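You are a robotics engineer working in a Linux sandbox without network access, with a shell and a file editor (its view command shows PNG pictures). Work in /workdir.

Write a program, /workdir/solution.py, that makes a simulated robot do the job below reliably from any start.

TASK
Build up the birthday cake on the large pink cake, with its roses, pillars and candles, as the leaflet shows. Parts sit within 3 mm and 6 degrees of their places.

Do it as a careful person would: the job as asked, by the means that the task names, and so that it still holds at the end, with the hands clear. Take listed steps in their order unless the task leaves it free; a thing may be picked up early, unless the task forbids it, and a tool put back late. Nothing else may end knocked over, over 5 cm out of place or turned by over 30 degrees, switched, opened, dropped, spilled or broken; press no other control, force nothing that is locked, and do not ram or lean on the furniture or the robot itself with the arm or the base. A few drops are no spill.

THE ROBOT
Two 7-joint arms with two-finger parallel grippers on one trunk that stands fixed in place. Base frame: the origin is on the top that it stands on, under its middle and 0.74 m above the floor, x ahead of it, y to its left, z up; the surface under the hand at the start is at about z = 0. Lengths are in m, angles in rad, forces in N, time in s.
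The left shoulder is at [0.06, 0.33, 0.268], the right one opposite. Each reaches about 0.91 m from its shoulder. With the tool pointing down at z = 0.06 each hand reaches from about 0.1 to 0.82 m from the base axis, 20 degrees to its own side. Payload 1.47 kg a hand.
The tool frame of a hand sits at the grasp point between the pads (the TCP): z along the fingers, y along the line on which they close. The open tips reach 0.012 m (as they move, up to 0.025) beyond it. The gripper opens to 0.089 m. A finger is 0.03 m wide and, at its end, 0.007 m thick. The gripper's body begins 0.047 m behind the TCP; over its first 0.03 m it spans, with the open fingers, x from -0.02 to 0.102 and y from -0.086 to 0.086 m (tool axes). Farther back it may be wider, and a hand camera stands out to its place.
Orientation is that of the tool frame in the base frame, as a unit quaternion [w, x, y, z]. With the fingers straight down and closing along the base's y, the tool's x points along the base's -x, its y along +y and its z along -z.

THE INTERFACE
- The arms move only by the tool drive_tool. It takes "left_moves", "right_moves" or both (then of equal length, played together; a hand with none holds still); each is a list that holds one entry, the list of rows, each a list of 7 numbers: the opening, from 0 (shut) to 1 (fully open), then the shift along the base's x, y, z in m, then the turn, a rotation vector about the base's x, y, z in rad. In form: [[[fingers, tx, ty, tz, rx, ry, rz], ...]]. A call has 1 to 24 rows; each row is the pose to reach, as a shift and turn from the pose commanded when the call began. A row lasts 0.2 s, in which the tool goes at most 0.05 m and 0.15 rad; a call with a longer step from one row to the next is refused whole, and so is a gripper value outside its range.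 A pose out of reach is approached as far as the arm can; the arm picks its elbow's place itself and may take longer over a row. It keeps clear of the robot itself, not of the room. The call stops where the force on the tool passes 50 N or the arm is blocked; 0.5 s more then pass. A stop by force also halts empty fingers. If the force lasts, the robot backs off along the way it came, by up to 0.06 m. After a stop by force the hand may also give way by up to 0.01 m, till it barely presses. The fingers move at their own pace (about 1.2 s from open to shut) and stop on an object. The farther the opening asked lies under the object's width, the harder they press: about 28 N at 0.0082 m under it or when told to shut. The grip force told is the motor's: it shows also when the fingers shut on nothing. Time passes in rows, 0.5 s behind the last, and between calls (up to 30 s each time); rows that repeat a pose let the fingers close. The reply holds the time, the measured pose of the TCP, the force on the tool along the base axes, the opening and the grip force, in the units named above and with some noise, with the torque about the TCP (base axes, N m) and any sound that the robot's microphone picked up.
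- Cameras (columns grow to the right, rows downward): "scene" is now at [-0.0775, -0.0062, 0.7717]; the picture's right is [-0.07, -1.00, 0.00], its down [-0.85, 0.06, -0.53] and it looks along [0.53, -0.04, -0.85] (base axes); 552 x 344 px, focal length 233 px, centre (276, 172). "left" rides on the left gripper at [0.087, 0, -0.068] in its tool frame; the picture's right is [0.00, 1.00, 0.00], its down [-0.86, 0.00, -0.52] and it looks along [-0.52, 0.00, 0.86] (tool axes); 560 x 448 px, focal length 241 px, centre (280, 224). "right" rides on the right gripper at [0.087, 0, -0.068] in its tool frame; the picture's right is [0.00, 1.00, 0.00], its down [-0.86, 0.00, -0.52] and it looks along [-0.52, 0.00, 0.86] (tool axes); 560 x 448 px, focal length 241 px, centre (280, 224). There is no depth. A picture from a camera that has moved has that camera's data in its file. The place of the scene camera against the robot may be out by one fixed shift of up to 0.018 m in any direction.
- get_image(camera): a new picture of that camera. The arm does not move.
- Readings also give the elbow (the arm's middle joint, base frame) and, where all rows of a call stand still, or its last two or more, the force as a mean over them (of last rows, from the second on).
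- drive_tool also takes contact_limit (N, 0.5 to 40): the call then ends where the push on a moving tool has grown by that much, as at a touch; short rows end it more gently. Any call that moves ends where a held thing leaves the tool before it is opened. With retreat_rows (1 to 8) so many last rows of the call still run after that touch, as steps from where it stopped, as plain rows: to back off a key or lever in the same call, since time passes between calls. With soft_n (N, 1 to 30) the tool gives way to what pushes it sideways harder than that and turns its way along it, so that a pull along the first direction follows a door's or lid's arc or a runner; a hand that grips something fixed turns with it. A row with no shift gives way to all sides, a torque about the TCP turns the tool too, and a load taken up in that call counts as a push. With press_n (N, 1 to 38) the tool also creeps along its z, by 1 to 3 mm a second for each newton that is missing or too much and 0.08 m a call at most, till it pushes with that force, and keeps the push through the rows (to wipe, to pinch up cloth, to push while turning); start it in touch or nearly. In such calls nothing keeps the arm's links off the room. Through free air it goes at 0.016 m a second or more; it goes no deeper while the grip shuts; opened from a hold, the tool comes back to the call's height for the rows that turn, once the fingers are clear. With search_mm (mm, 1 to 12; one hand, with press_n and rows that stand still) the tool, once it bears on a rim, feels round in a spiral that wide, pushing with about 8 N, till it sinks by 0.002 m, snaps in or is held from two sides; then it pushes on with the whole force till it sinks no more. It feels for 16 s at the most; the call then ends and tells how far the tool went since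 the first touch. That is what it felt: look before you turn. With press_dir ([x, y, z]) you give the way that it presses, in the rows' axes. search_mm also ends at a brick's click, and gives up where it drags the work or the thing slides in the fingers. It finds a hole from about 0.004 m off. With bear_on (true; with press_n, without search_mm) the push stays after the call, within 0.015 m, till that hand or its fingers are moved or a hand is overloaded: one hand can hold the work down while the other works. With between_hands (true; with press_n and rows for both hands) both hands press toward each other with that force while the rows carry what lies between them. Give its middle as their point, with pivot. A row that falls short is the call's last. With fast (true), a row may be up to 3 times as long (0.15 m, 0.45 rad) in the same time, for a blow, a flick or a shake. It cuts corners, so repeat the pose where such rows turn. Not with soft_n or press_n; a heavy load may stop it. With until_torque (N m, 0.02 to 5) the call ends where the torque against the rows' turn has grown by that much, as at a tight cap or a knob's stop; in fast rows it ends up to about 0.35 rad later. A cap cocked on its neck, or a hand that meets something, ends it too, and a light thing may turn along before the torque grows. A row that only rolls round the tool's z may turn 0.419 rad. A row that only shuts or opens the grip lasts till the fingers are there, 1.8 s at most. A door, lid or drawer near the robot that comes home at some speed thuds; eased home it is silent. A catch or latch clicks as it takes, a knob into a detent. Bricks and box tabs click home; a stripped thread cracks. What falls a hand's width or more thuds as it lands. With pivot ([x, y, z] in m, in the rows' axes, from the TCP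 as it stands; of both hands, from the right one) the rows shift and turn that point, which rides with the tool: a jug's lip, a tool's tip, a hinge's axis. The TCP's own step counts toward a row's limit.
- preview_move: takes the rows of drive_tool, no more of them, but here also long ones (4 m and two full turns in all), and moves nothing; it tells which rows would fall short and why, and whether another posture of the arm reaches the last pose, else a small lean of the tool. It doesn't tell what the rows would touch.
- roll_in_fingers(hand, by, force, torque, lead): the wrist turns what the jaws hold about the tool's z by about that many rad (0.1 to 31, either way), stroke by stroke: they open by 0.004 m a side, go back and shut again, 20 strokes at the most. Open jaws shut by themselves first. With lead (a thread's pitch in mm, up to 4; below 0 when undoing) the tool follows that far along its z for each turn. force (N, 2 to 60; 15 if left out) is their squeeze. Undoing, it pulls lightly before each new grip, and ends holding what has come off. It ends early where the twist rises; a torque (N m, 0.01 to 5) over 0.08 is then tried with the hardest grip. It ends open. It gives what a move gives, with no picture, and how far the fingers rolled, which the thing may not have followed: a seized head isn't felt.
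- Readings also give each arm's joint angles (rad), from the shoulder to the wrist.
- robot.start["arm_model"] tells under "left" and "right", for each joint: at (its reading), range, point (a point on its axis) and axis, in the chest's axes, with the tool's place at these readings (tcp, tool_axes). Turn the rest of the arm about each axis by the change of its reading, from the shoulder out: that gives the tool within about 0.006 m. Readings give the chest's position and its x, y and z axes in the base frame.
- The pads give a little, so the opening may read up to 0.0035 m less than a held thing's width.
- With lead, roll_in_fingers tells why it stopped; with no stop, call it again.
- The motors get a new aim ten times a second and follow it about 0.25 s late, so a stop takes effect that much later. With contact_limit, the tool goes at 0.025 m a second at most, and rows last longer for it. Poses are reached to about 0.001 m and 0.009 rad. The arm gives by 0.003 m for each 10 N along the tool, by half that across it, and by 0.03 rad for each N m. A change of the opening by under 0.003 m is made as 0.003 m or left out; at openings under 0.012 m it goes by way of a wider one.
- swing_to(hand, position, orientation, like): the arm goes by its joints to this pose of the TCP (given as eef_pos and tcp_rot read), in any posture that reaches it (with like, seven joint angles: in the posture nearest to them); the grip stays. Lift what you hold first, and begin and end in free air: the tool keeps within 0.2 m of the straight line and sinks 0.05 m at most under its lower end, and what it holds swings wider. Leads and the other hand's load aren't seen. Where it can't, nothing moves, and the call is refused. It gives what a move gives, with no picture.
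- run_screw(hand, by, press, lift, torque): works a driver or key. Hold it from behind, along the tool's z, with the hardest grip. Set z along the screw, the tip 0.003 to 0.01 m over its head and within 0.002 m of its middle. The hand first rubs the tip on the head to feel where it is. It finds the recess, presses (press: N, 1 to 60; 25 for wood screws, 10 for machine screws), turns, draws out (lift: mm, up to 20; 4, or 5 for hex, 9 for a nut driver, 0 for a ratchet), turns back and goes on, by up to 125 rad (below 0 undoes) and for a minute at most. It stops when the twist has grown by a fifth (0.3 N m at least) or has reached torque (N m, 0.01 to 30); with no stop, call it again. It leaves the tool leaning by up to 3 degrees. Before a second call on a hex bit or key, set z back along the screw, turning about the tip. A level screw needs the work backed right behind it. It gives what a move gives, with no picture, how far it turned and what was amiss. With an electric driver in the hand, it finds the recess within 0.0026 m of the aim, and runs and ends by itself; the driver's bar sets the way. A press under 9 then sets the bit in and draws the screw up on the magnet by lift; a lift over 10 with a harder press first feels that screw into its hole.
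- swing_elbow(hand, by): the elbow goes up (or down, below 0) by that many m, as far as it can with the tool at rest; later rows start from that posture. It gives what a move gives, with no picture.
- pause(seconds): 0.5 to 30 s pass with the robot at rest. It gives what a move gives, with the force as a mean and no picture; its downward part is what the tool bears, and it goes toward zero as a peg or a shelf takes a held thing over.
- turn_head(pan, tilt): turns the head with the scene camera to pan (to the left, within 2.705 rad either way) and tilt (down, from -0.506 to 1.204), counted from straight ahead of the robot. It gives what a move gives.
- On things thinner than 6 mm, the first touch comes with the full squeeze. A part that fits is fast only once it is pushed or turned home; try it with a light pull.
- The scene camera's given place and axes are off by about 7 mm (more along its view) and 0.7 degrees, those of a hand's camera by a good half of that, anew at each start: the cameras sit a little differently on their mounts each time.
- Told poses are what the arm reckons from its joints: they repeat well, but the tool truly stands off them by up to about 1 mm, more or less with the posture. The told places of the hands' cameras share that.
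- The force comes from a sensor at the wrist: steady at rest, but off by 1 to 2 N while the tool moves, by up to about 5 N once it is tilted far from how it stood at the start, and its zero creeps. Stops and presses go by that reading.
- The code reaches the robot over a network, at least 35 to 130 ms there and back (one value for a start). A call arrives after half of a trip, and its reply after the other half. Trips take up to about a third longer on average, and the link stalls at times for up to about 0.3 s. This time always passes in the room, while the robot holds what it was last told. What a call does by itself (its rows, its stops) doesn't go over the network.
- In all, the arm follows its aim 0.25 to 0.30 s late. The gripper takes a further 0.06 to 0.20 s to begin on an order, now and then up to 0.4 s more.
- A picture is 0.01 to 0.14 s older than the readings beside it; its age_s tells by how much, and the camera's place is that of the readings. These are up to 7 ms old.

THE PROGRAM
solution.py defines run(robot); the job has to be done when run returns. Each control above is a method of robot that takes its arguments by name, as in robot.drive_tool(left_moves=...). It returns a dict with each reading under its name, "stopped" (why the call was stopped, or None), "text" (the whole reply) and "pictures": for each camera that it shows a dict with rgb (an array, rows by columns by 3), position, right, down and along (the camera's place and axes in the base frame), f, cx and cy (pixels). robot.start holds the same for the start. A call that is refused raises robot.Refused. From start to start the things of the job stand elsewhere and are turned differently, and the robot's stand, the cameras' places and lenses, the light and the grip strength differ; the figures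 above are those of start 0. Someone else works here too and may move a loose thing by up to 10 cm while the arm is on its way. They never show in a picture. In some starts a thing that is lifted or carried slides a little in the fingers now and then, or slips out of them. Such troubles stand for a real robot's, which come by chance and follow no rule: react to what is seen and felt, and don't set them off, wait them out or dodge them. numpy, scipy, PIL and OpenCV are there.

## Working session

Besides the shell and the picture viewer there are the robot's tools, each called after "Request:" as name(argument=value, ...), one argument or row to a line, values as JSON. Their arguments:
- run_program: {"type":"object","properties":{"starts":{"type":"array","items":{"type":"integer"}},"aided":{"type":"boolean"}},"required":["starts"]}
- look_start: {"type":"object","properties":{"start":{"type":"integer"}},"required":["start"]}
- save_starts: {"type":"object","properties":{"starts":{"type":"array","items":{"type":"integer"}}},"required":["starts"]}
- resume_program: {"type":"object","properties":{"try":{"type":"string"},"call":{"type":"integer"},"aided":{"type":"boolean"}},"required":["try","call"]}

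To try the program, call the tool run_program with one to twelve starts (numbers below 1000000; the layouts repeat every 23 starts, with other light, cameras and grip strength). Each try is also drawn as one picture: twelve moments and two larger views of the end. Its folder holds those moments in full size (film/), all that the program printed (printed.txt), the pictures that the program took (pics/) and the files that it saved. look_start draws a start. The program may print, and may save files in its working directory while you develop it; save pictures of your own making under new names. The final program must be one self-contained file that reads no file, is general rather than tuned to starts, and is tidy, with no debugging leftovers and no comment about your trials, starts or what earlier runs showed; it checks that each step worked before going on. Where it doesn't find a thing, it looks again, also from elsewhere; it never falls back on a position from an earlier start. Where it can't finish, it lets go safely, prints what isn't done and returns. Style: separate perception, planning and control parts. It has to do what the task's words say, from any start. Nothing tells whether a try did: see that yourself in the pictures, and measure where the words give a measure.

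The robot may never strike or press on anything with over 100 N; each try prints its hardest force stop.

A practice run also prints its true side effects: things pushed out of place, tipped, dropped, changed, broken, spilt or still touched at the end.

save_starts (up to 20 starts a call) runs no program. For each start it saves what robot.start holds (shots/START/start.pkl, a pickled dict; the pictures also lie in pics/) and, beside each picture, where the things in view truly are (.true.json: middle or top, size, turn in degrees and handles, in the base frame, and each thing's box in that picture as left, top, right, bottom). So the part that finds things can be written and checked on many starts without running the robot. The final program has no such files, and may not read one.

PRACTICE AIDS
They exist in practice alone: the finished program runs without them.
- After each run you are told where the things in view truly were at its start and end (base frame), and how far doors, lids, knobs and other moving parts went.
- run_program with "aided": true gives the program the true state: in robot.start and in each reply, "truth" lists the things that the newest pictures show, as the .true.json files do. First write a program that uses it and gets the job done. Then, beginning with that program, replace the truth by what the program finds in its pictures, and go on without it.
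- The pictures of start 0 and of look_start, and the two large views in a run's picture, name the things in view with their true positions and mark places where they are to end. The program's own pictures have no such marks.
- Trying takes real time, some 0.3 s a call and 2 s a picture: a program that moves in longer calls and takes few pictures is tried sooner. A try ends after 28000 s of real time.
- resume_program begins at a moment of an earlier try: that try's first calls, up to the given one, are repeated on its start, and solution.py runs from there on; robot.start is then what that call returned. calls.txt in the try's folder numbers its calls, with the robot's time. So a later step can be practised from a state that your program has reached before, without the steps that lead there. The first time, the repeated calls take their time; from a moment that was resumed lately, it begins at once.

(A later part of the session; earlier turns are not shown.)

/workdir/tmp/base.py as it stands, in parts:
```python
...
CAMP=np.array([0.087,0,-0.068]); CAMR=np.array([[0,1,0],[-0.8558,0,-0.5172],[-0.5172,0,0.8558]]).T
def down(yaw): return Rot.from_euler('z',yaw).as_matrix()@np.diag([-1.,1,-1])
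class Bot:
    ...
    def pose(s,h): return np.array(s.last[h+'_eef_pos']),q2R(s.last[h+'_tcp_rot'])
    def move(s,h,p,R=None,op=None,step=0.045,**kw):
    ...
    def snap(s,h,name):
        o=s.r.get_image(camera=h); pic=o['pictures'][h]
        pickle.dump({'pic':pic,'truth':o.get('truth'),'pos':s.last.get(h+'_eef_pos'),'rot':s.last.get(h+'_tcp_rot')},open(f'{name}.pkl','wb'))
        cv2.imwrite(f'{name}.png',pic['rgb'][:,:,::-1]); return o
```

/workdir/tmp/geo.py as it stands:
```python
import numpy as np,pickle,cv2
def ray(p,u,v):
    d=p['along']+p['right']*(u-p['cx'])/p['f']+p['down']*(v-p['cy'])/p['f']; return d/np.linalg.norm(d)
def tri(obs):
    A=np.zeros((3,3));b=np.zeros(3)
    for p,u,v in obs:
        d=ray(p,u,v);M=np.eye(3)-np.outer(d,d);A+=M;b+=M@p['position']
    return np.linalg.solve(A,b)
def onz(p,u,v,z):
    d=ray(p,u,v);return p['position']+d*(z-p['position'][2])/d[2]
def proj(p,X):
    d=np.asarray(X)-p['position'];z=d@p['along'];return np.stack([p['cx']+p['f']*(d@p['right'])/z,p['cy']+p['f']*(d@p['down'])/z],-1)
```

View /workdir/tmp/m.png

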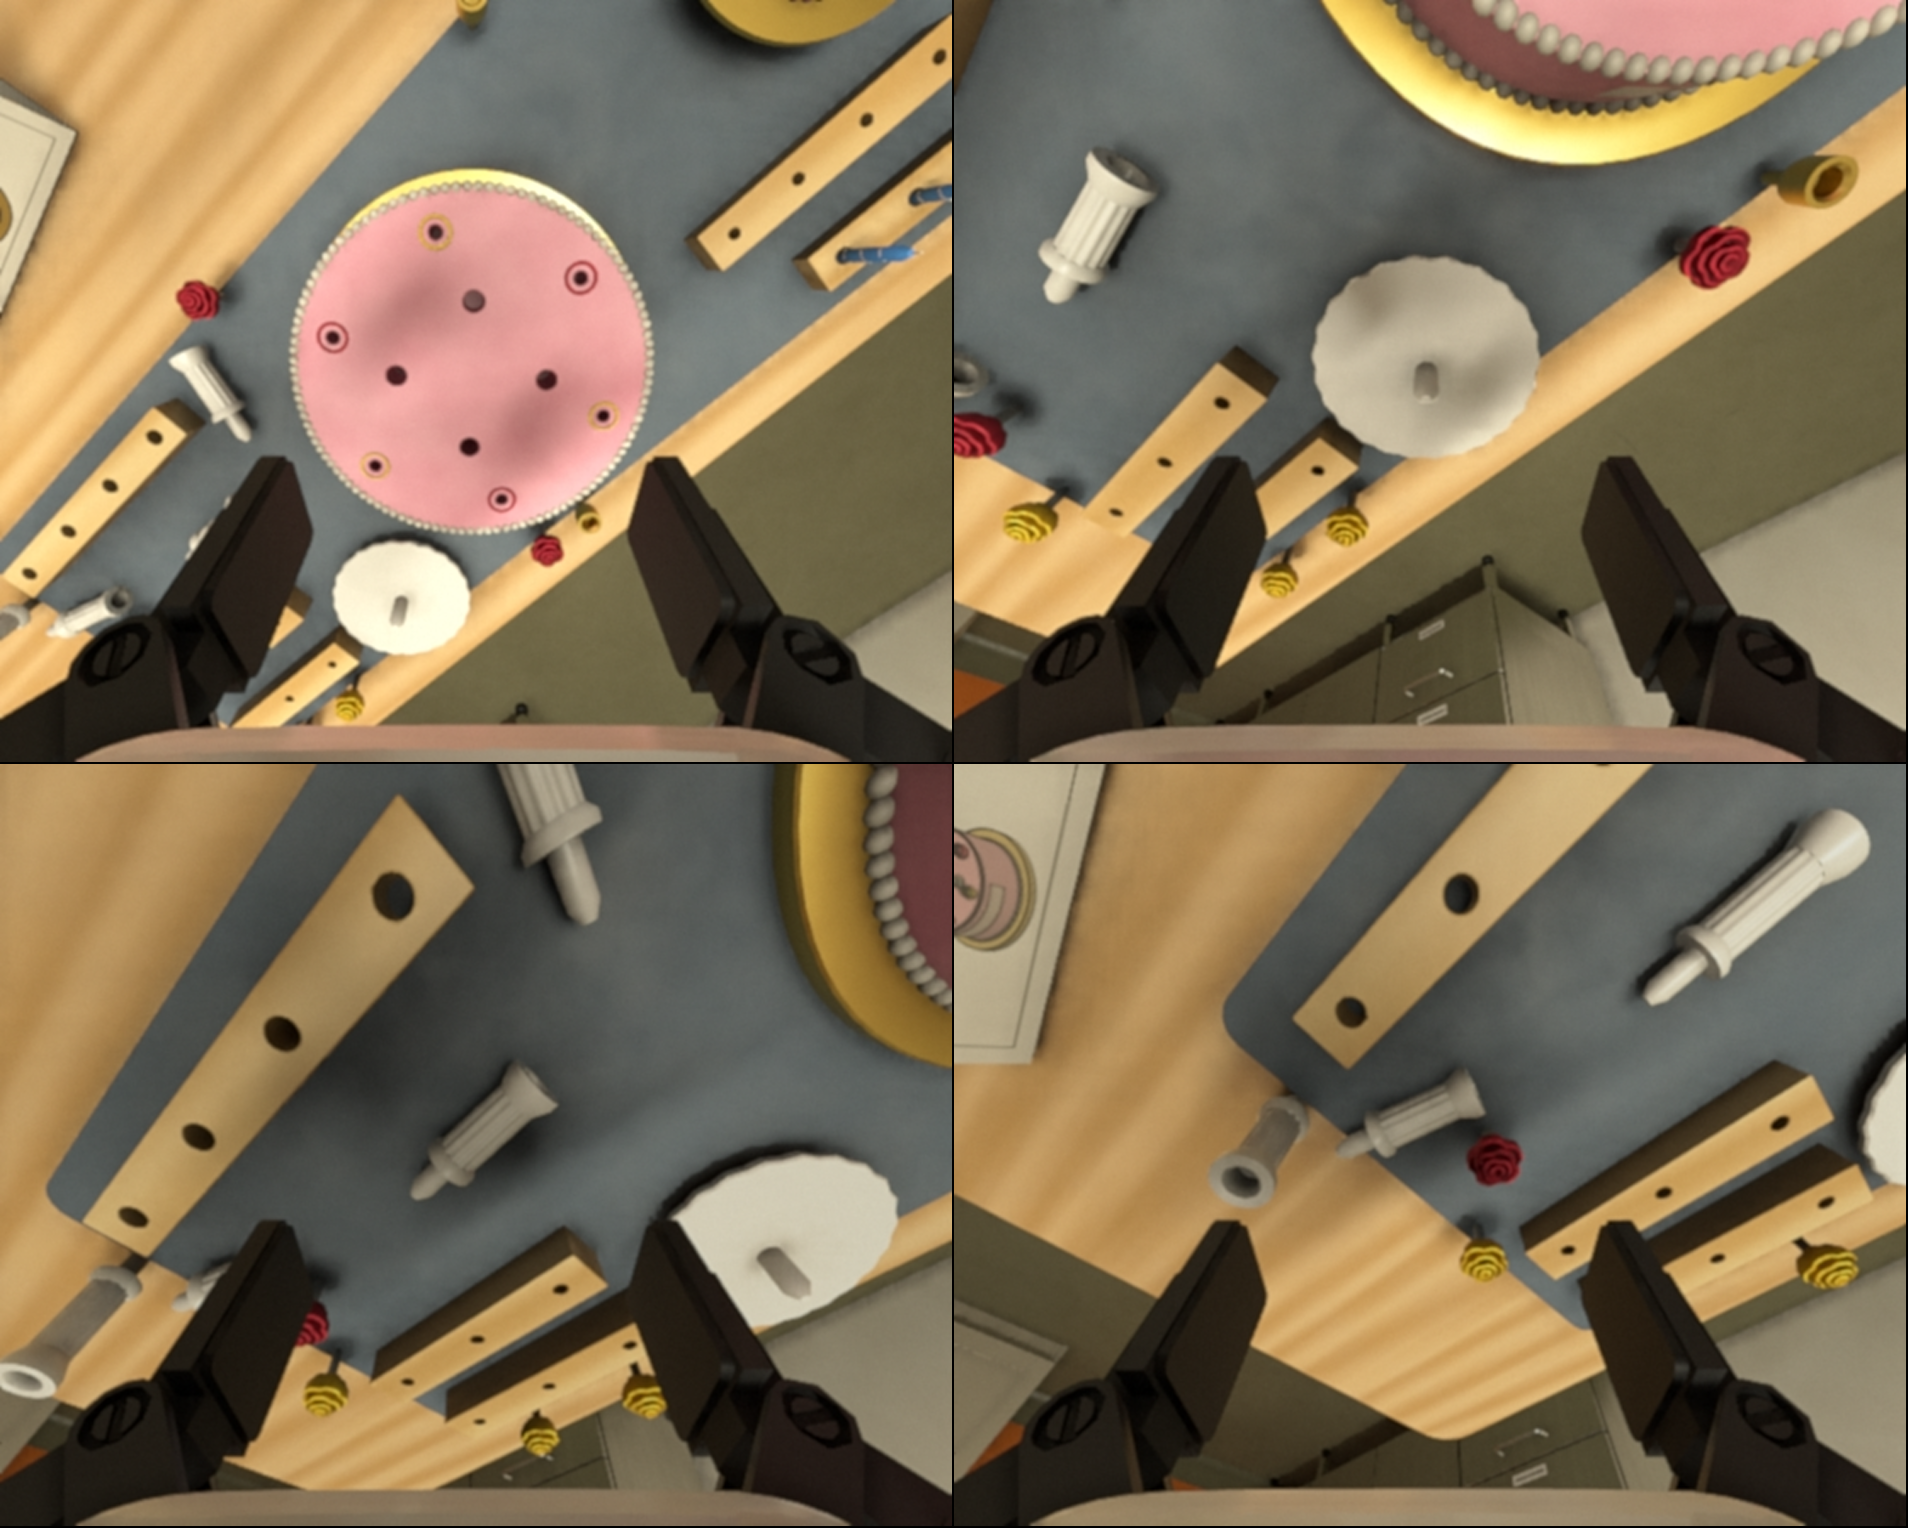

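View /workdir/tmp/m2.png

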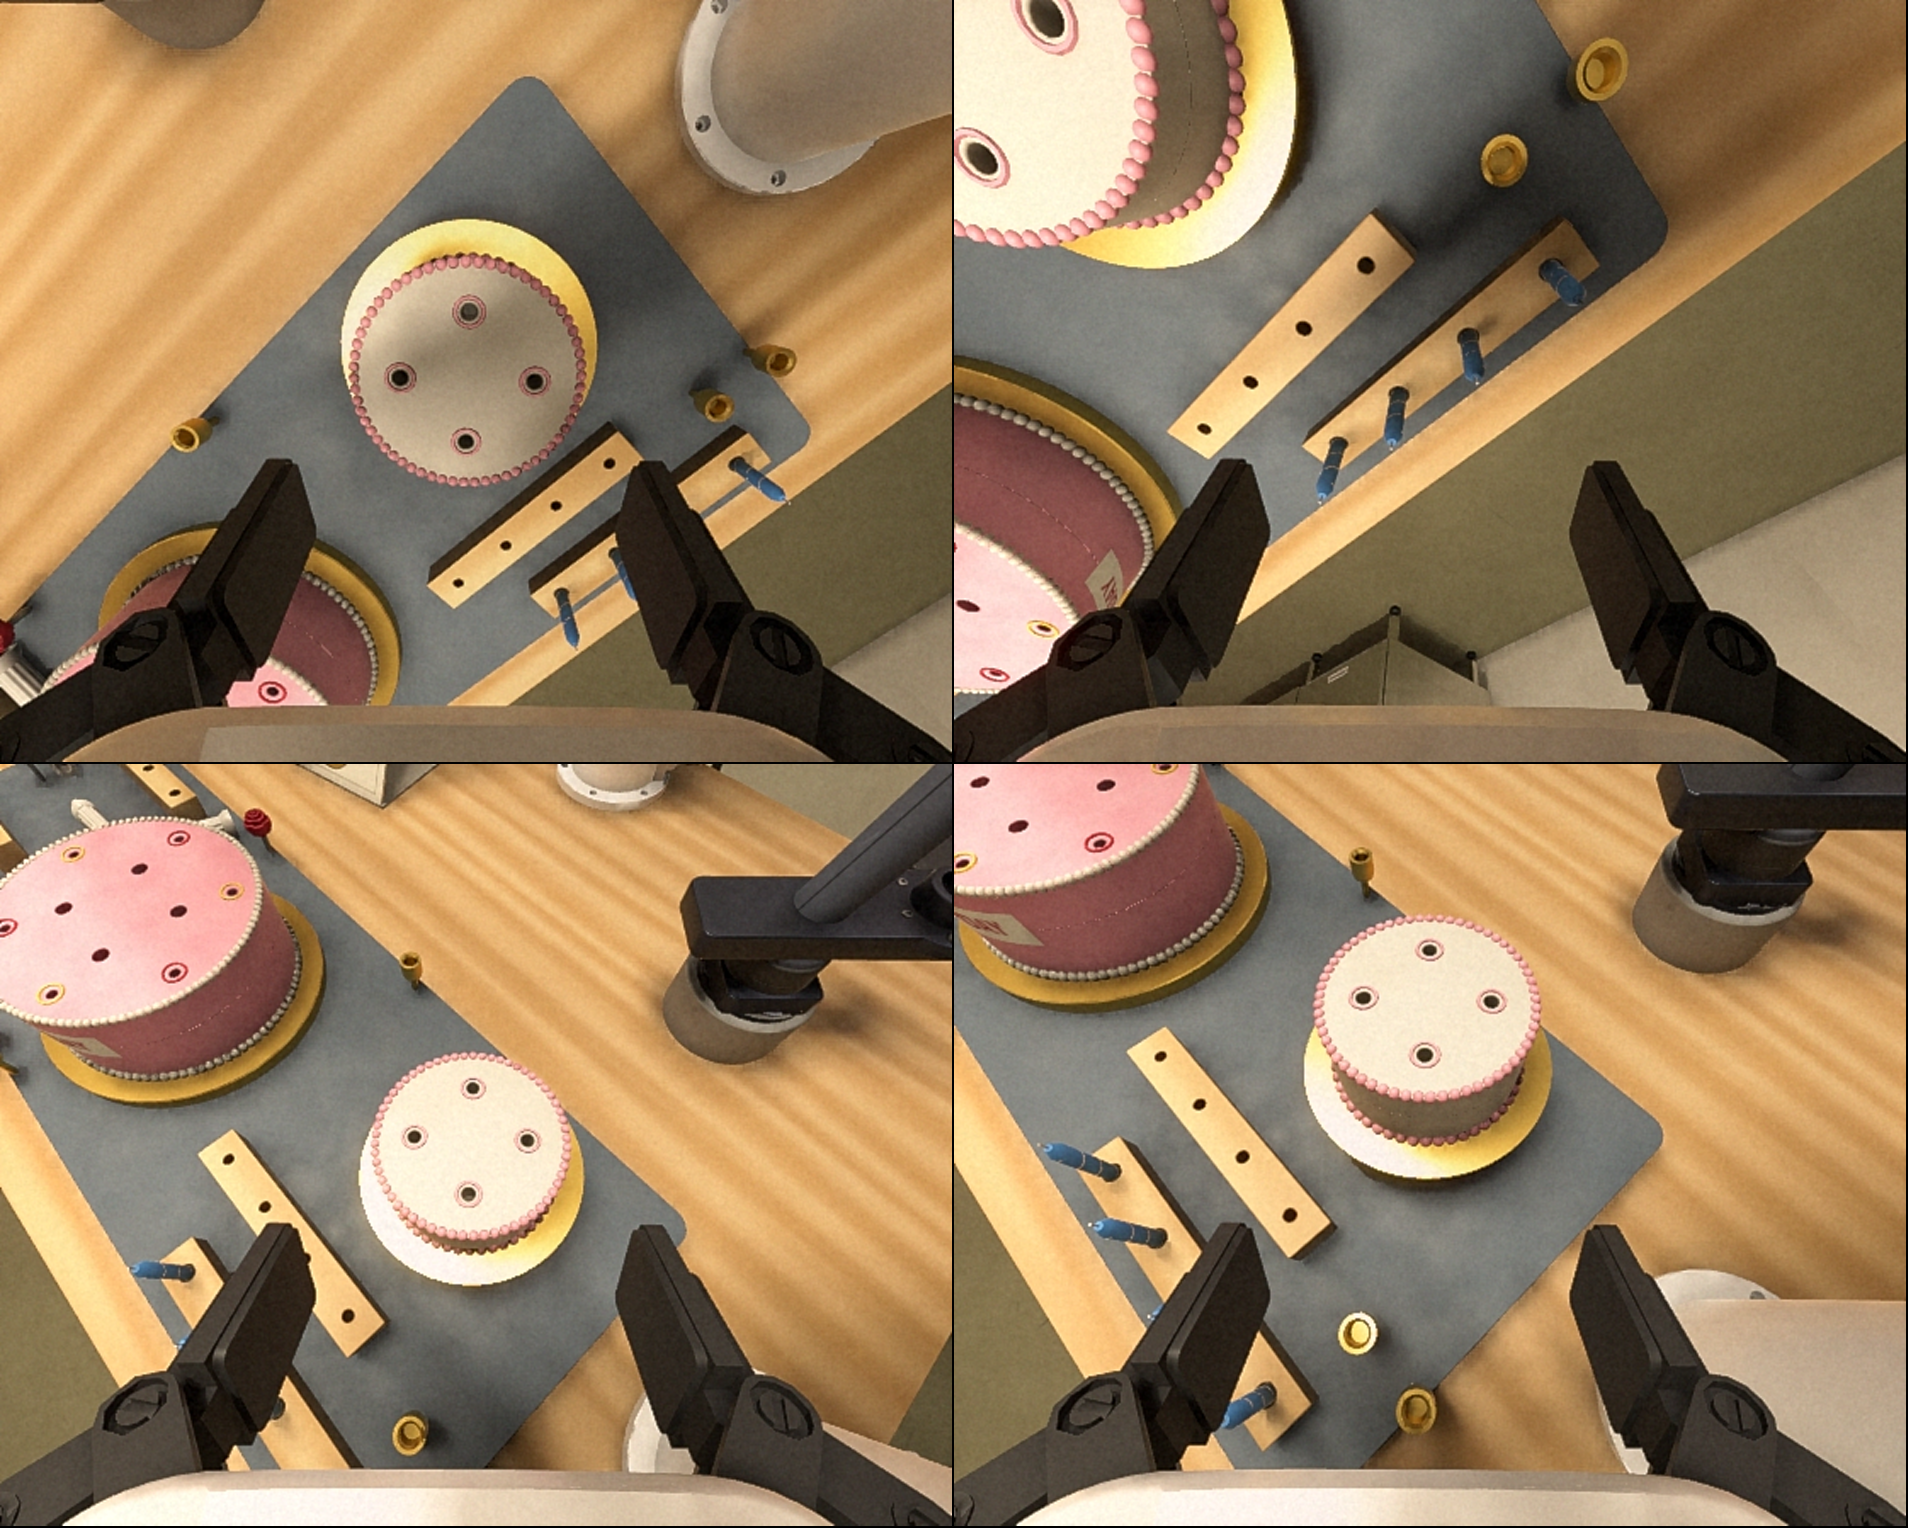

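```bash
cd /workdir; python3 - <<'E'
import json,collections,pickle
for n in ['small','candles','smallside','holder']:
    d=pickle.load(open(f'runs/005_start0/{n}.pkl','rb'))
    print(n,[(t['name'][:12],t['centre']) for t in d['truth'] if 'cand' in t['name']],len(d['truth']))
for s in range(20):
    th={}
    for c in ['scene','left','right']:
        for t in json.load(open(f'/workdir/shots/{s}/pics/000_{c}.true.json'))['things']:
            th[(t['name'],tuple(t['centre']))]=t
    by=collections.defaultdict(list)
    for (n,c),t in th.items(): by[n].append((c,t['yaw'],t['tilt']))
    print('---',s,' '.join(f"{n[:5]}({c[0]:.2f},{c[1]:.2f},{c[2]:.3f}|{y:.0f},{t})" for n in ['large pink cake','small white cake','separator plate'] for c,y,t in by[n]))
    for n in sorted(by):
        if 'rose' in n or 'holder' in n or 'pillar' in n or 'candle' in n:
            L=[(c,y,t) for c,y,t in by[n] if (t!=0 and not ('pillar' in n and 88<t<93)) or (c[0]-.06)**2+(abs(c[1])-.33)**2>0.75**2 or c[2]>0.05]
            if L: print('     ',n,' '.join(f"({c[0]:.2f},{c[1]:.2f},{c[2]:.3f}|{y:.0f},{t})" for c,y,t in L))
E
```

```text
small [('blue twist c', [0.392, 0.219, 0.039]), ('gold candle ', [0.264, -0.017, 0.027]), ('blue twist c', [0.357, 0.255, 0.039]), ('gold candle ', [0.216, 0.329, 0.027])] 16
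candles [('blue twist c', [0.392, 0.219, 0.039]), ('blue twist c', [0.357, 0.255, 0.039]), ('gold candle ', [0.216, 0.329, 0.027]), ('blue twist c', [0.323, 0.291, 0.039])] 16
smallside [('gold candle ', [0.575, 0.068, 0.027]), ('blue twist c', [0.392, 0.219, 0.039]), ('gold candle ', [0.264, -0.017, 0.027]), ('gold candle ', [0.216, 0.329, 0.027])] 16
holder [('blue twist c', [0.392, 0.219, 0.039]), ('gold candle ', [0.264, -0.017, 0.027]), ('blue twist c', [0.357, 0.255, 0.039]), ('gold candle ', [0.216, 0.329, 0.027])] 16
--- 0 large(0.46,-0.02,0.049|134,0) small(0.21,0.15,0.066|134,0) separ(0.66,-0.07,0.030|43,0)
      yellow sugar rose (0.82,-0.17,0.019|124,0)
--- 1 large(0.46,-0.02,0.049|134,0) small(0.22,0.15,0.066|134,0) separ(0.59,-0.16,0.030|134,0)
      red sugar rose (0.85,-0.25,0.019|-64,0) (0.71,-0.30,0.029|82,180)
      spiked cake pillar (0.77,-0.08,0.011|-137,90)
--- 2 large(0.46,0.15,0.049|0,0) small(0.47,0.44,0.066|88,0) separ(0.51,-0.04,0.030|88,0)
      red sugar rose (0.58,-0.17,0.025|-175,43)
      spiked cake pillar (0.67,-0.21,0.013|110,95)
--- 3 large(0.46,-0.03,0.049|135,0) small(0.22,0.13,0.066|135,0) separ(0.60,-0.17,0.030|135,0)
      spiked cake pillar (0.43,-0.24,0.014|-23,78) (0.40,-0.18,0.019|152,87)
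      yellow sugar rose (0.82,-0.17,0.019|-25,0)
--- 4 large(0.42,0.16,0.049|-90,0) small(0.45,0.44,0.066|90,0) separ(0.51,-0.04,0.030|90,0)
      yellow sugar rose (0.49,-0.17,0.029|-160,180) (0.59,-0.07,0.021|-115,90)
--- 5 large(0.47,-0.04,0.049|135,0) small(0.22,0.12,0.066|135,0) separ(0.60,-0.18,0.030|135,0)
      red sugar rose (0.68,-0.14,0.021|82,90)
      spiked cake pillar (0.60,-0.26,0.022|-54,86)
      yellow sugar rose (0.79,-0.14,0.019|7,0)
--- 6 large(0.52,0.19,0.049|3,0) small(0.45,0.44,0.066|90,0) separ(0.51,-0.04,0.030|90,0)
      red sugar rose (0.61,-0.32,0.011|-12,90)
      spiked cake pillar (0.59,-0.25,0.020|-11,95)
--- 7 large(0.47,-0.03,0.049|135,0) small(0.22,0.13,0.066|135,0) separ(0.60,-0.17,0.030|135,0)
      gold candle holder (0.35,-0.19,0.017|-170,180) (0.58,0.06,0.018|-50,90)
      spiked cake pillar (0.79,-0.33,0.014|105,78)
--- 8 large(0.46,-0.03,0.049|135,0) small(0.22,0.13,0.066|135,0) separ(0.60,-0.17,0.030|135,0)
      red sugar rose (0.86,-0.23,0.019|158,0) (0.73,-0.19,0.024|-74,45)
      spiked cake pillar (0.61,-0.39,0.019|-96,103)
--- 9 large(0.46,-0.03,0.049|135,0) small(0.22,0.13,0.066|135,0) separ(0.73,-0.38,0.025|-74,10)
      red sugar rose (0.86,-0.21,0.029|148,0) (0.81,-0.26,0.029|-105,0)
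--- 10 large(0.49,-0.03,0.049|133,0) small(0.25,0.14,0.066|133,0) separ(0.62,-0.17,0.030|133,0)
      gold candle holder (0.26,-0.12,0.008|134,90)
      red sugar rose (0.74,-0.18,0.024|25,44) (0.73,-0.35,0.029|-46,180)
      spiked cake pillar (0.71,-0.43,0.014|13,78) (0.70,-0.06,0.020|145,97)
--- 11 large(0.50,0.14,0.049|90,0) small(0.44,0.43,0.066|90,0) separ(0.50,-0.05,0.030|90,0)
--- 12 large(0.45,-0.03,0.049|135,0) small(0.20,0.13,0.066|135,0) separ(0.59,-0.17,0.030|135,0)
      red sugar rose (0.78,-0.15,0.016|-14,38)
      spiked cake pillar (0.63,-0.29,0.027|140,67)
      yellow sugar rose (0.66,-0.42,0.016|-141,38)
--- 13 large(0.43,-0.06,0.049|132,0) small(0.19,0.12,0.066|132,0) separ(0.56,-0.20,0.030|132,0)
      spiked cake pillar (0.58,-0.45,0.019|-86,103) (0.59,-0.01,0.019|-60,86)
      yellow sugar rose (0.45,-0.41,0.014|-26,101) (0.80,-0.24,0.016|138,38)
--- 14 large(0.46,-0.00,0.049|49,0) small(0.21,0.13,0.066|135,0) separ(0.59,-0.17,0.030|135,0)
      red sugar rose (0.84,-0.21,0.029|-79,0)
      spiked cake pillar (0.75,-0.35,0.019|29,103)
      yellow sugar rose (0.78,-0.24,0.025|-33,43)
--- 15 large(0.46,-0.03,0.049|135,0) small(0.22,0.13,0.066|135,0) separ(0.60,-0.17,0.030|135,0)
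      red sugar rose (0.82,-0.18,0.029|-47,0)
--- 16 large(0.46,-0.03,0.049|135,0) small(0.22,0.13,0.066|135,0) separ(0.60,-0.17,0.030|135,0)
      red sugar rose (0.81,-0.16,0.019|-51,0)
      spiked cake pillar (0.83,-0.27,0.036|31,0)
      yellow sugar rose (0.73,-0.18,0.024|-40,44)
--- 17 large(0.47,-0.03,0.049|136,0) small(0.21,0.12,0.066|136,0) separ(0.60,-0.17,0.030|136,0)
--- 18 large(0.50,0.04,0.049|43,0) small(0.22,0.13,0.066|135,0) separ(0.60,-0.17,0.030|135,0)
      gold candle holder (0.39,0.31,0.017|57,180)
      spiked cake pillar (0.73,-0.08,0.019|90,103) (0.69,-0.02,0.014|-41,77)
      yellow sugar rose (0.63,-0.44,0.010|136,70) (0.85,-0.23,0.029|133,0)
--- 19 large(0.50,0.16,0.049|88,0) small(0.45,0.45,0.066|88,0) separ(0.49,-0.03,0.030|88,0)
      red sugar rose (0.29,-0.17,0.011|93,90)
      yellow sugar rose (0.51,-0.21,0.028|-137,16)
```

```bash
cd /workdir; python3 - <<'E'
import sys;sys.path.insert(0,'tmp')
from geo import *
np.set_printoptions(precision=4,suppress=True)
a=pickle.load(open('runs/005_start0/cake.pkl','rb'))['pic']
pts=[(435,232),(581,278),(603,415),(501,499),(375,465),(332,337),(473,301),(546,379),(469,446),(396,375)]
P=np.array([onz(a,u/1.7-.2,v/1.7-.2,0.085) for u,v in pts]);c=P[:6].mean(0);print(c,P[6:].mean(0))
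for p in P: print(np.linalg.norm(p-c).round(4),np.degrees(np.arctan2(*(p-c)[1::-1])).round(1))
print(np.linalg.norm(onz(a,290/1.7,358/1.7,.085)-onz(a,654/1.7,358/1.7,.085)))
a=pickle.load(open('runs/005_start0/small.pkl','rb'))['pic']
pts=[(469,312),(534,381),(465,441),(400,377)]
P=np.array([onz(a,u/1.7-.2,(v)/1.7-.2,0.091) for u,v in pts]);c=P.mean(0);print(c)
for p in P: print(np.linalg.norm(p-c).round(4),np.degrees(np.arctan2(*(p-c)[1::-1])).round(1))
print(np.linalg.norm(onz(a,350/1.7,370/1.7,.091)-onz(a,586/1.7,370/1.7,.091)))
E
ls -la --time-style=full-iso runs/005_start0/ runs/005_start0/pics | head -50
```

```text
[ 0.4539 -0.0181  0.085 ] [ 0.4538 -0.0182  0.085 ]
0.0758 -166.6
0.076 133.1
0.0758 73.7
0.0758 13.3
0.0759 -46.6
0.0761 -106.5
0.0404 178.5
0.0404 88.8
0.0402 -1.8
0.0404 -91.6
0.19355785386118923
[0.2141 0.1491 0.091 ]
0.0295 177.9
0.0297 88.3
0.0297 -2.2
0.0297 -92.0
0.10397002374065518
runs/005_start0/:
total 12452
drwxr-xr-x 4 agent agent    4096 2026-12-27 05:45:30.559656374 +0000 .
drwxr-xr-x 6 agent agent    4096 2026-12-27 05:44:27.959653381 +0000 ..
-rw-r--r-- 1 agent agent  755390 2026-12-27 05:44:35.258606091 +0000 cake.pkl
-rw-r--r-- 1 agent agent  330855 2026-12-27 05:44:35.267653731 +0000 cake.png
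-rw-r--r-- 1 agent agent     478 1970-01-01 00:00:00.000000000 +0000 calls.txt
-rw-r--r-- 1 agent agent  755392 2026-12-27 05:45:03.000751360 +0000 candles.pkl
-rw-r--r-- 1 agent agent  403733 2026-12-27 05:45:03.007655057 +0000 candles.png
drwxr-xr-x 2 agent agent    4096 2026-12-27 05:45:30.555656374 +0000 film
-rw-r--r-- 1 agent agent 1531464 1970-01-01 00:00:00.000000000 +0000 film.png
-rw-r--r-- 1 agent agent  755393 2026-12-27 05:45:19.008882484 +0000 holder.pkl
-rw-r--r-- 1 agent agent  411086 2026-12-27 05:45:19.015655822 +0000 holder.png
-rw-r--r-- 1 agent agent  755393 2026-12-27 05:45:21.729067197 +0000 holder2.pkl
-rw-r--r-- 1 agent agent  410573 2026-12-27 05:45:21.735655952 +0000 holder2.png
drwxr-xr-x 2 agent agent    4096 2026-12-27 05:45:21.718293331 +0000 pics
-rw-r--r-- 1 agent agent  755390 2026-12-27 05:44:42.263660149 +0000 pil.pkl
-rw-r--r-- 1 agent agent  306120 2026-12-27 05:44:42.271654065 +0000 pil.png
-rw-r--r-- 1 agent agent  755390 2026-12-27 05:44:38.647653892 +0000 plate.pkl
-rw-r--r-- 1 agent agent  310139 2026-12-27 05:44:38.655653893 +0000 plate.png
-rw-r--r-- 1 agent agent     916 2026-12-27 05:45:20.368670840 +0000 printed.txt
-rw-r--r-- 1 agent agent  755390 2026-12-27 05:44:46.660601911 +0000 rose.pkl
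-rw-r--r-- 1 agent agent  311667 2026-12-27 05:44:46.667654276 +0000 rose.png
-rw-r--r-- 1 agent agent  755390 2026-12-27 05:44:51.711470358 +0000 rose2.pkl
-rw-r--r-- 1 agent agent  292806 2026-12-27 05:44:51.719654517 +0000 rose2.png
-rw-r--r-- 1 agent agent  755393 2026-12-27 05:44:59.697828218 +0000 small.pkl
-rw-r--r-- 1 agent agent  399980 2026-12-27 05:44:59.703654899 +0000 small.png
-rw-r--r-- 1 agent agent  755394 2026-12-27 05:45:15.648757127 +0000 smallside.pkl
-rw-r--r-- 1 agent agent  415506 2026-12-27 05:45:15.655655661 +0000 smallside.png
-rw-r--r-- 1 agent agent    3266 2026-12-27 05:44:27.965430053 +0000 solution.py

runs/005_start0/pics:
total 4596
drwxr-xr-x 2 agent agent   4096 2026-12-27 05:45:21.718293331 +0000 .
drwxr-xr-x 4 agent agent   4096 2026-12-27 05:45:30.559656374 +0000 ..
-rw-r--r-- 1 agent agent    197 1970-01-01 00:00:00.000000000 +0000 000_left.json
-rw-r--r-- 1 agent agent 422416 1970-01-01 00:00:00.000000000 +0000 000_left.png
-rw-r--r-- 1 agent agent    193 1970-01-01 00:00:00.000000000 +0000 000_right.json
-rw-r--r-- 1 agent agent 320418 1970-01-01 00:00:00.000000000 +0000 000_right.png
-rw-r--r-- 1 agent agent    201 1970-01-01 00:00:00.000000000 +0000 000_scene.json
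-rw-r--r-- 1 agent agent 269492 1970-01-01 00:00:00.000000000 +0000 000_scene.png
-rw-r--r-- 1 agent agent    197 1970-01-01 00:00:00.000000000 +0000 003_right.json
-rw-r--r-- 1 agent agent 318687 1970-01-01 00:00:00.000000000 +0000 003_right.png
-rw-r--r-- 1 agent agent    195 1970-01-01 00:00:00.000000000 +0000 006_right.json
-rw-r--r-- 1 agent agent 303674 1970-01-01 00:00:00.000000000 +0000 006_right.png
-rw-r--r-- 1 agent agent    196 1970-01-01 00:00:00.000000000 +0000 008_right.json
-rw-r--r-- 1 agent agent 294176 1970-01-01 00:00:00.000000000 +0000 008_right.png
-rw-r--r-- 1 agent agent    195 1970-01-01 00:00:00.000000000 +0000 010_right.json
-rw-r--r-- 1 agent agent 297823 1970-01-01 00:00:00.000000000 +0000 010_right.png
-rw-r--r-- 1 agent agent    197 1970-01-01 00:00:00.000000000 +0000 013_right.json
```

```bash
cd /workdir; cat >> tmp/base.py <<'E'
def tilted(yaw,tilt):
    # tilt>0: camera on the upper side, fingers pointing toward yaw
    return Rot.from_rotvec(np.array([np.sin(yaw),-np.cos(yaw),0])*tilt).as_matrix()@down(yaw+np.pi)
def grip(b,h,w,rows=1):
    b.op[h]=w/0.089
    b.last=b.r.drive_tool(**{h+'_moves':[[[b.op[h],0,0,0,0,0,0]]*rows]})
    print('grip',w,b.last[h+'_opening'],b.last[h+'_finger_force'],b.last['stopped'])
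def rel(b,h,d,n=1,hold=2,**kw):
    d=np.array(d,float)
    rows=[[b.op[h],*(d*i/n),0,0,0] for i in range(1,n+1)]; rows+=[rows[-1]]*hold
    b.last=b.r.drive_tool(**{h+'_moves':[[[float(x) for x in r] for r in rows]]},**kw)
    L=b.last
    extra={k:v for k,v in L.items() if not k.startswith(('left_','right_','chest','head','truth','text','pictures','clock')) and v is not None and 'allow' not in k}
    print('  rel',L[h+'_eef_pos'],L[h+'_force'],L[h+'_wrist_torque'],L[h+'_opening'],L[h+'_finger_force'],extra)
def tr(b,name,near=None):
    T=b.r.get_image(camera='scene')['truth']
    L=[t for t in T if name in t['name']]
    if near is not None and L: L=[min(L,key=lambda t:np.linalg.norm(np.array(t['centre'][:2])-near[:2]))]
    print('TRUTH',[(t['centre'],t['yaw'],t['tilt']) for t in L])
E
cat tmp/base.py > solution.py; cat >> solution.py <<'E'
def run(robot):
    b=Bot(robot)
    b.move('left',[0.45,0.3,0.3],down(1.2))
    b.move('left',[0.45,0.16,0.26],tilted(-np.pi/2,1.75))
    cam=b.pose('left')[0]+b.pose('left')[1]@CAMP
    C=np.array([0.456,-0.016,0.085]);Y=np.radians(134)
    for name,p,top,hole,L in [('rose',[0.42,-0.187],0.047,(0.076,120),0.037),('pillar',[0.679,-0.394],0.072,(0.04,135),0.072)]:
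        b.move('right',[*p,0.2],down(0),op=0.5)
        b.move('right',[*p,top+0.013],down(0))
        b.snap('right',name+'_pre')
        grip(b,'right',0.0)
        rel(b,'right',[0,0,0.15],4)
        b.snap('right',name+'_held')
        b.move('right',[0.45,-0.1,0.33],down(np.pi/2))
        b.move('right',cam+[0,-0.10,0.02],down(np.pi/2))
        b.snap('left',name+'_side')
        b.move('right',[0.45,-0.1,0.33],down(np.pi/2))
        H=C+hole[0]*np.array([np.cos(Y+np.radians(hole[1])),np.sin(Y+np.radians(hole[1])),0])
        b.move('right',H+[0,0,L+0.013+0.05],down(0))
        b.move('right',H+[0,0,L+0.013+0.004],down(0))
        b.snap('right',name+'_over')
        for i in range(16):
            rel(b,'right',[0,0,-0.002])
            if b.last['right_force'][2]>12: break
        print(b.last['text'])
        b.snap('right',name+'_in')
        grip(b,'right',0.04)
        rel(b,'right',[0,0,0.1],3)
        tr(b,name,H)
E
```

```text
(no output)
```

Request:
run_program(
  starts=[0],
  aided=true,
)

```text
start 0: the program ran to its end; ended at 89 s after 68 calls; force stops 0; side effects: none; picture: runs/006_start0/film.png
truly, at the start (base frame, m): large pink cake middle [0.456, -0.016, 0.049], turned 134.0 degrees; spiked cake pillar middle [0.681, -0.339, 0.021], turned 29.0 degrees; spiked cake pillar middle [0.679, -0.394, 0.036], turned 171.0 degrees; spiked cake pillar middle [0.6, -0.216, 0.021], turned -135.0 degrees; spiked cake pillar middle [0.489, -0.196, 0.021], turned -62.0 degrees; red sugar rose middle [0.602, 0.039, 0.029], turned -90.0 degrees; yellow sugar rose middle [0.756, -0.119, 0.029], turned -81.0 degrees; red sugar rose middle [0.691, -0.298, 0.029], turned -112.0 degrees; yellow sugar rose middle [0.753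, -0.299, 0.029], turned -87.0 degrees; red sugar rose middle [0.42, -0.187, 0.029], turned -119.0 degrees; yellow sugar rose middle [0.82, -0.173, 0.019], turned 124.0 degrees; separator plate middle [0.662, -0.074, 0.03], turned 43.0 degrees; small white cake middle [0.213, 0.153, 0.066], turned 134.0 degrees; gold candle holder middle [0.575, 0.068, 0.027], turned 122.0 degrees; blue twist candle middle [0.392, 0.219, 0.039], turned 134.0 degrees; gold candle holder middle [0.264, -0.017, 0.027], turned -87.0 degrees
truly, at the end (base frame, m): large pink cake middle [0.456, -0.016, 0.049], turned 134.0 degrees; spiked cake pillar middle [0.681, -0.339, 0.021], turned 29.0 degrees; spiked cake pillar middle [0.679, -0.394, 0.036], turned 171.0 degrees; spiked cake pillar middle [0.6, -0.216, 0.021], turned -135.0 degrees; spiked cake pillar middle [0.489, -0.196, 0.021], turned -62.0 degrees; red sugar rose middle [0.602, 0.039, 0.029], turned -90.0 degrees; yellow sugar rose middle [0.756, -0.119, 0.029], turned -81.0 degrees; red sugar rose middle [0.691, -0.298, 0.029], turned -112.0 degrees; yellow sugar rose middle [0.753, -0.299, 0.029], turned -87.0 degrees; red sugar rose middle [0.468, -0.097, 0.106], turned 146.0 degrees; yellow sugar rose middle [0.82, -0.173, 0.019], turned 124.0 degrees; separator plate middle [0.662, -0.074, 0.03], turned 43.0 degrees; small white cake middle [0.213, 0.153, 0.066], turned 134.0 degrees; gold candle holder middle [0.575, 0.068, 0.027], turned 122.0 degrees; blue twist candle middle [0.392, 0.219, 0.039], turned 134.0 degrees; gold candle holder middle [0.264, -0.017, 0.027], turned -87.0 degrees
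 'stops so far': 13}
  rel [0.469, -0.0502, 0.2937] [-0.1, 0.3, 0.4] [-0.04, -0.02, 0.01] 0.0 21.1 {'hardest press of base, trunk or arm so far': '62 N', 'stops so far': 13}
  rel [0.469, -0.0503, 0.2917] [-0.2, -0.1, 0.5] [0.01, -0.03, 0.0] 0.0 21.2 {'hardest press of base, trunk or arm so far': '62 N', 'stops so far': 13}
  rel [0.4689, -0.05, 0.2895] [-0.1, -0.3, 0.5] [0.04, -0.01, 0.0] 0.0 21.2 {'hardest press of base, trunk or arm so far': '62 N', 'stops so far': 13}
  rel [0.4688, -0.0501, 0.2874] [0.0, -0.2, 0.6] [0.04, 0.01, 0.01] 0.0 20.7 {'hardest press of base, trunk or arm so far': '62 N', 'stops so far': 13}
  rel [0.4689, -0.05, 0.2855] [0.1, -0.1, 0.5] [0.02, 0.02, 0.01] 0.0 20.9 {'hardest press of base, trunk or arm so far': '62 N', 'stops so far': 13}
  rel [0.4687, -0.0499, 0.2836] [0.0, 0.0, 0.5] [0.0, -0.01, 0.01] 0.0 20.9 {'the right upper arm leant on something, up to 5 N': '', 'hardest press of base, trunk or arm so far': '62 N', 'stops so far': 13}
  rel [0.4687, -0.0496, 0.2815] [0.0, -0.2, 0.4] [0.02, -0.01, 0.01] 0.0 21.4 {'the right upper arm leant on something, up to 7 N': '', 'hardest press of base, trunk or arm so far': '62 N', 'stops so far': 13}
clock: 86.0
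left_eef_pos: [0.4501, 0.1589, 0.2603]
left_tcp_rot: [0.543, 0.453, -0.453, 0.543]
left_force: [-0.3, 0.2, 0.3]
left_mean force: [-0.24, 0.18, 0.26]
left_wrist_torque: [0.07, 0.02, 0.04]
left_opening: 0.0888
left_finger_force: 0.1
left_joint angles: [0.705, 0.44, -0.998, 2.367, 1.63, 2.168, -2.621]
left_elbow: [0.2029, 0.2661, 0.5209]
right_eef_pos: [0.4687, -0.0496, 0.2815]
right_tcp_rot: [0.017, -0.414, 0.91, -0.023]
right_force: [0.0, -0.2, 0.4]
right_mean force: [-0.02, -0.05, 0.4]
right_wrist_torque: [0.02, -0.01, 0.01]
right_opening: 0.0
right_finger_force: 21.4
right_joint angles: [2.683, -1.288, -1.105, 1.737, -1.244, 1.979, -2.595]
right_elbow: [0.3271, -0.41, 0.3719]
right joints allow a turn about the tool's z of: [6.283, -0.524]
the right upper arm leant on something, up to 7 N
chest position: [0.0, 0.0001, 0.2681]
chest axes: [[1.0, 0.0, 0.0001], [0.0, 1.0, -0.0001], [-0.0001, 0.0001, 1.0]]
head pan, tilt: [-0.075, 1.012]
hardest press of base, trunk or arm so far: 62 N
stops so far: 13
grip 0.04 0.04 0.2 None
  rel [0.4687, -0.05, 0.382] [-0.1, -0.1, 0.3] [0.02, -0.02, 0.01] 0.04 0.1 {'the right upper arm leant on something, up to 7 N': '', 'hardest press of base, trunk or arm so far': '62 N', 'stops so far': 13}
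TRUTH [([0.489, -0.196, 0.021], -62.0, 91)]
```

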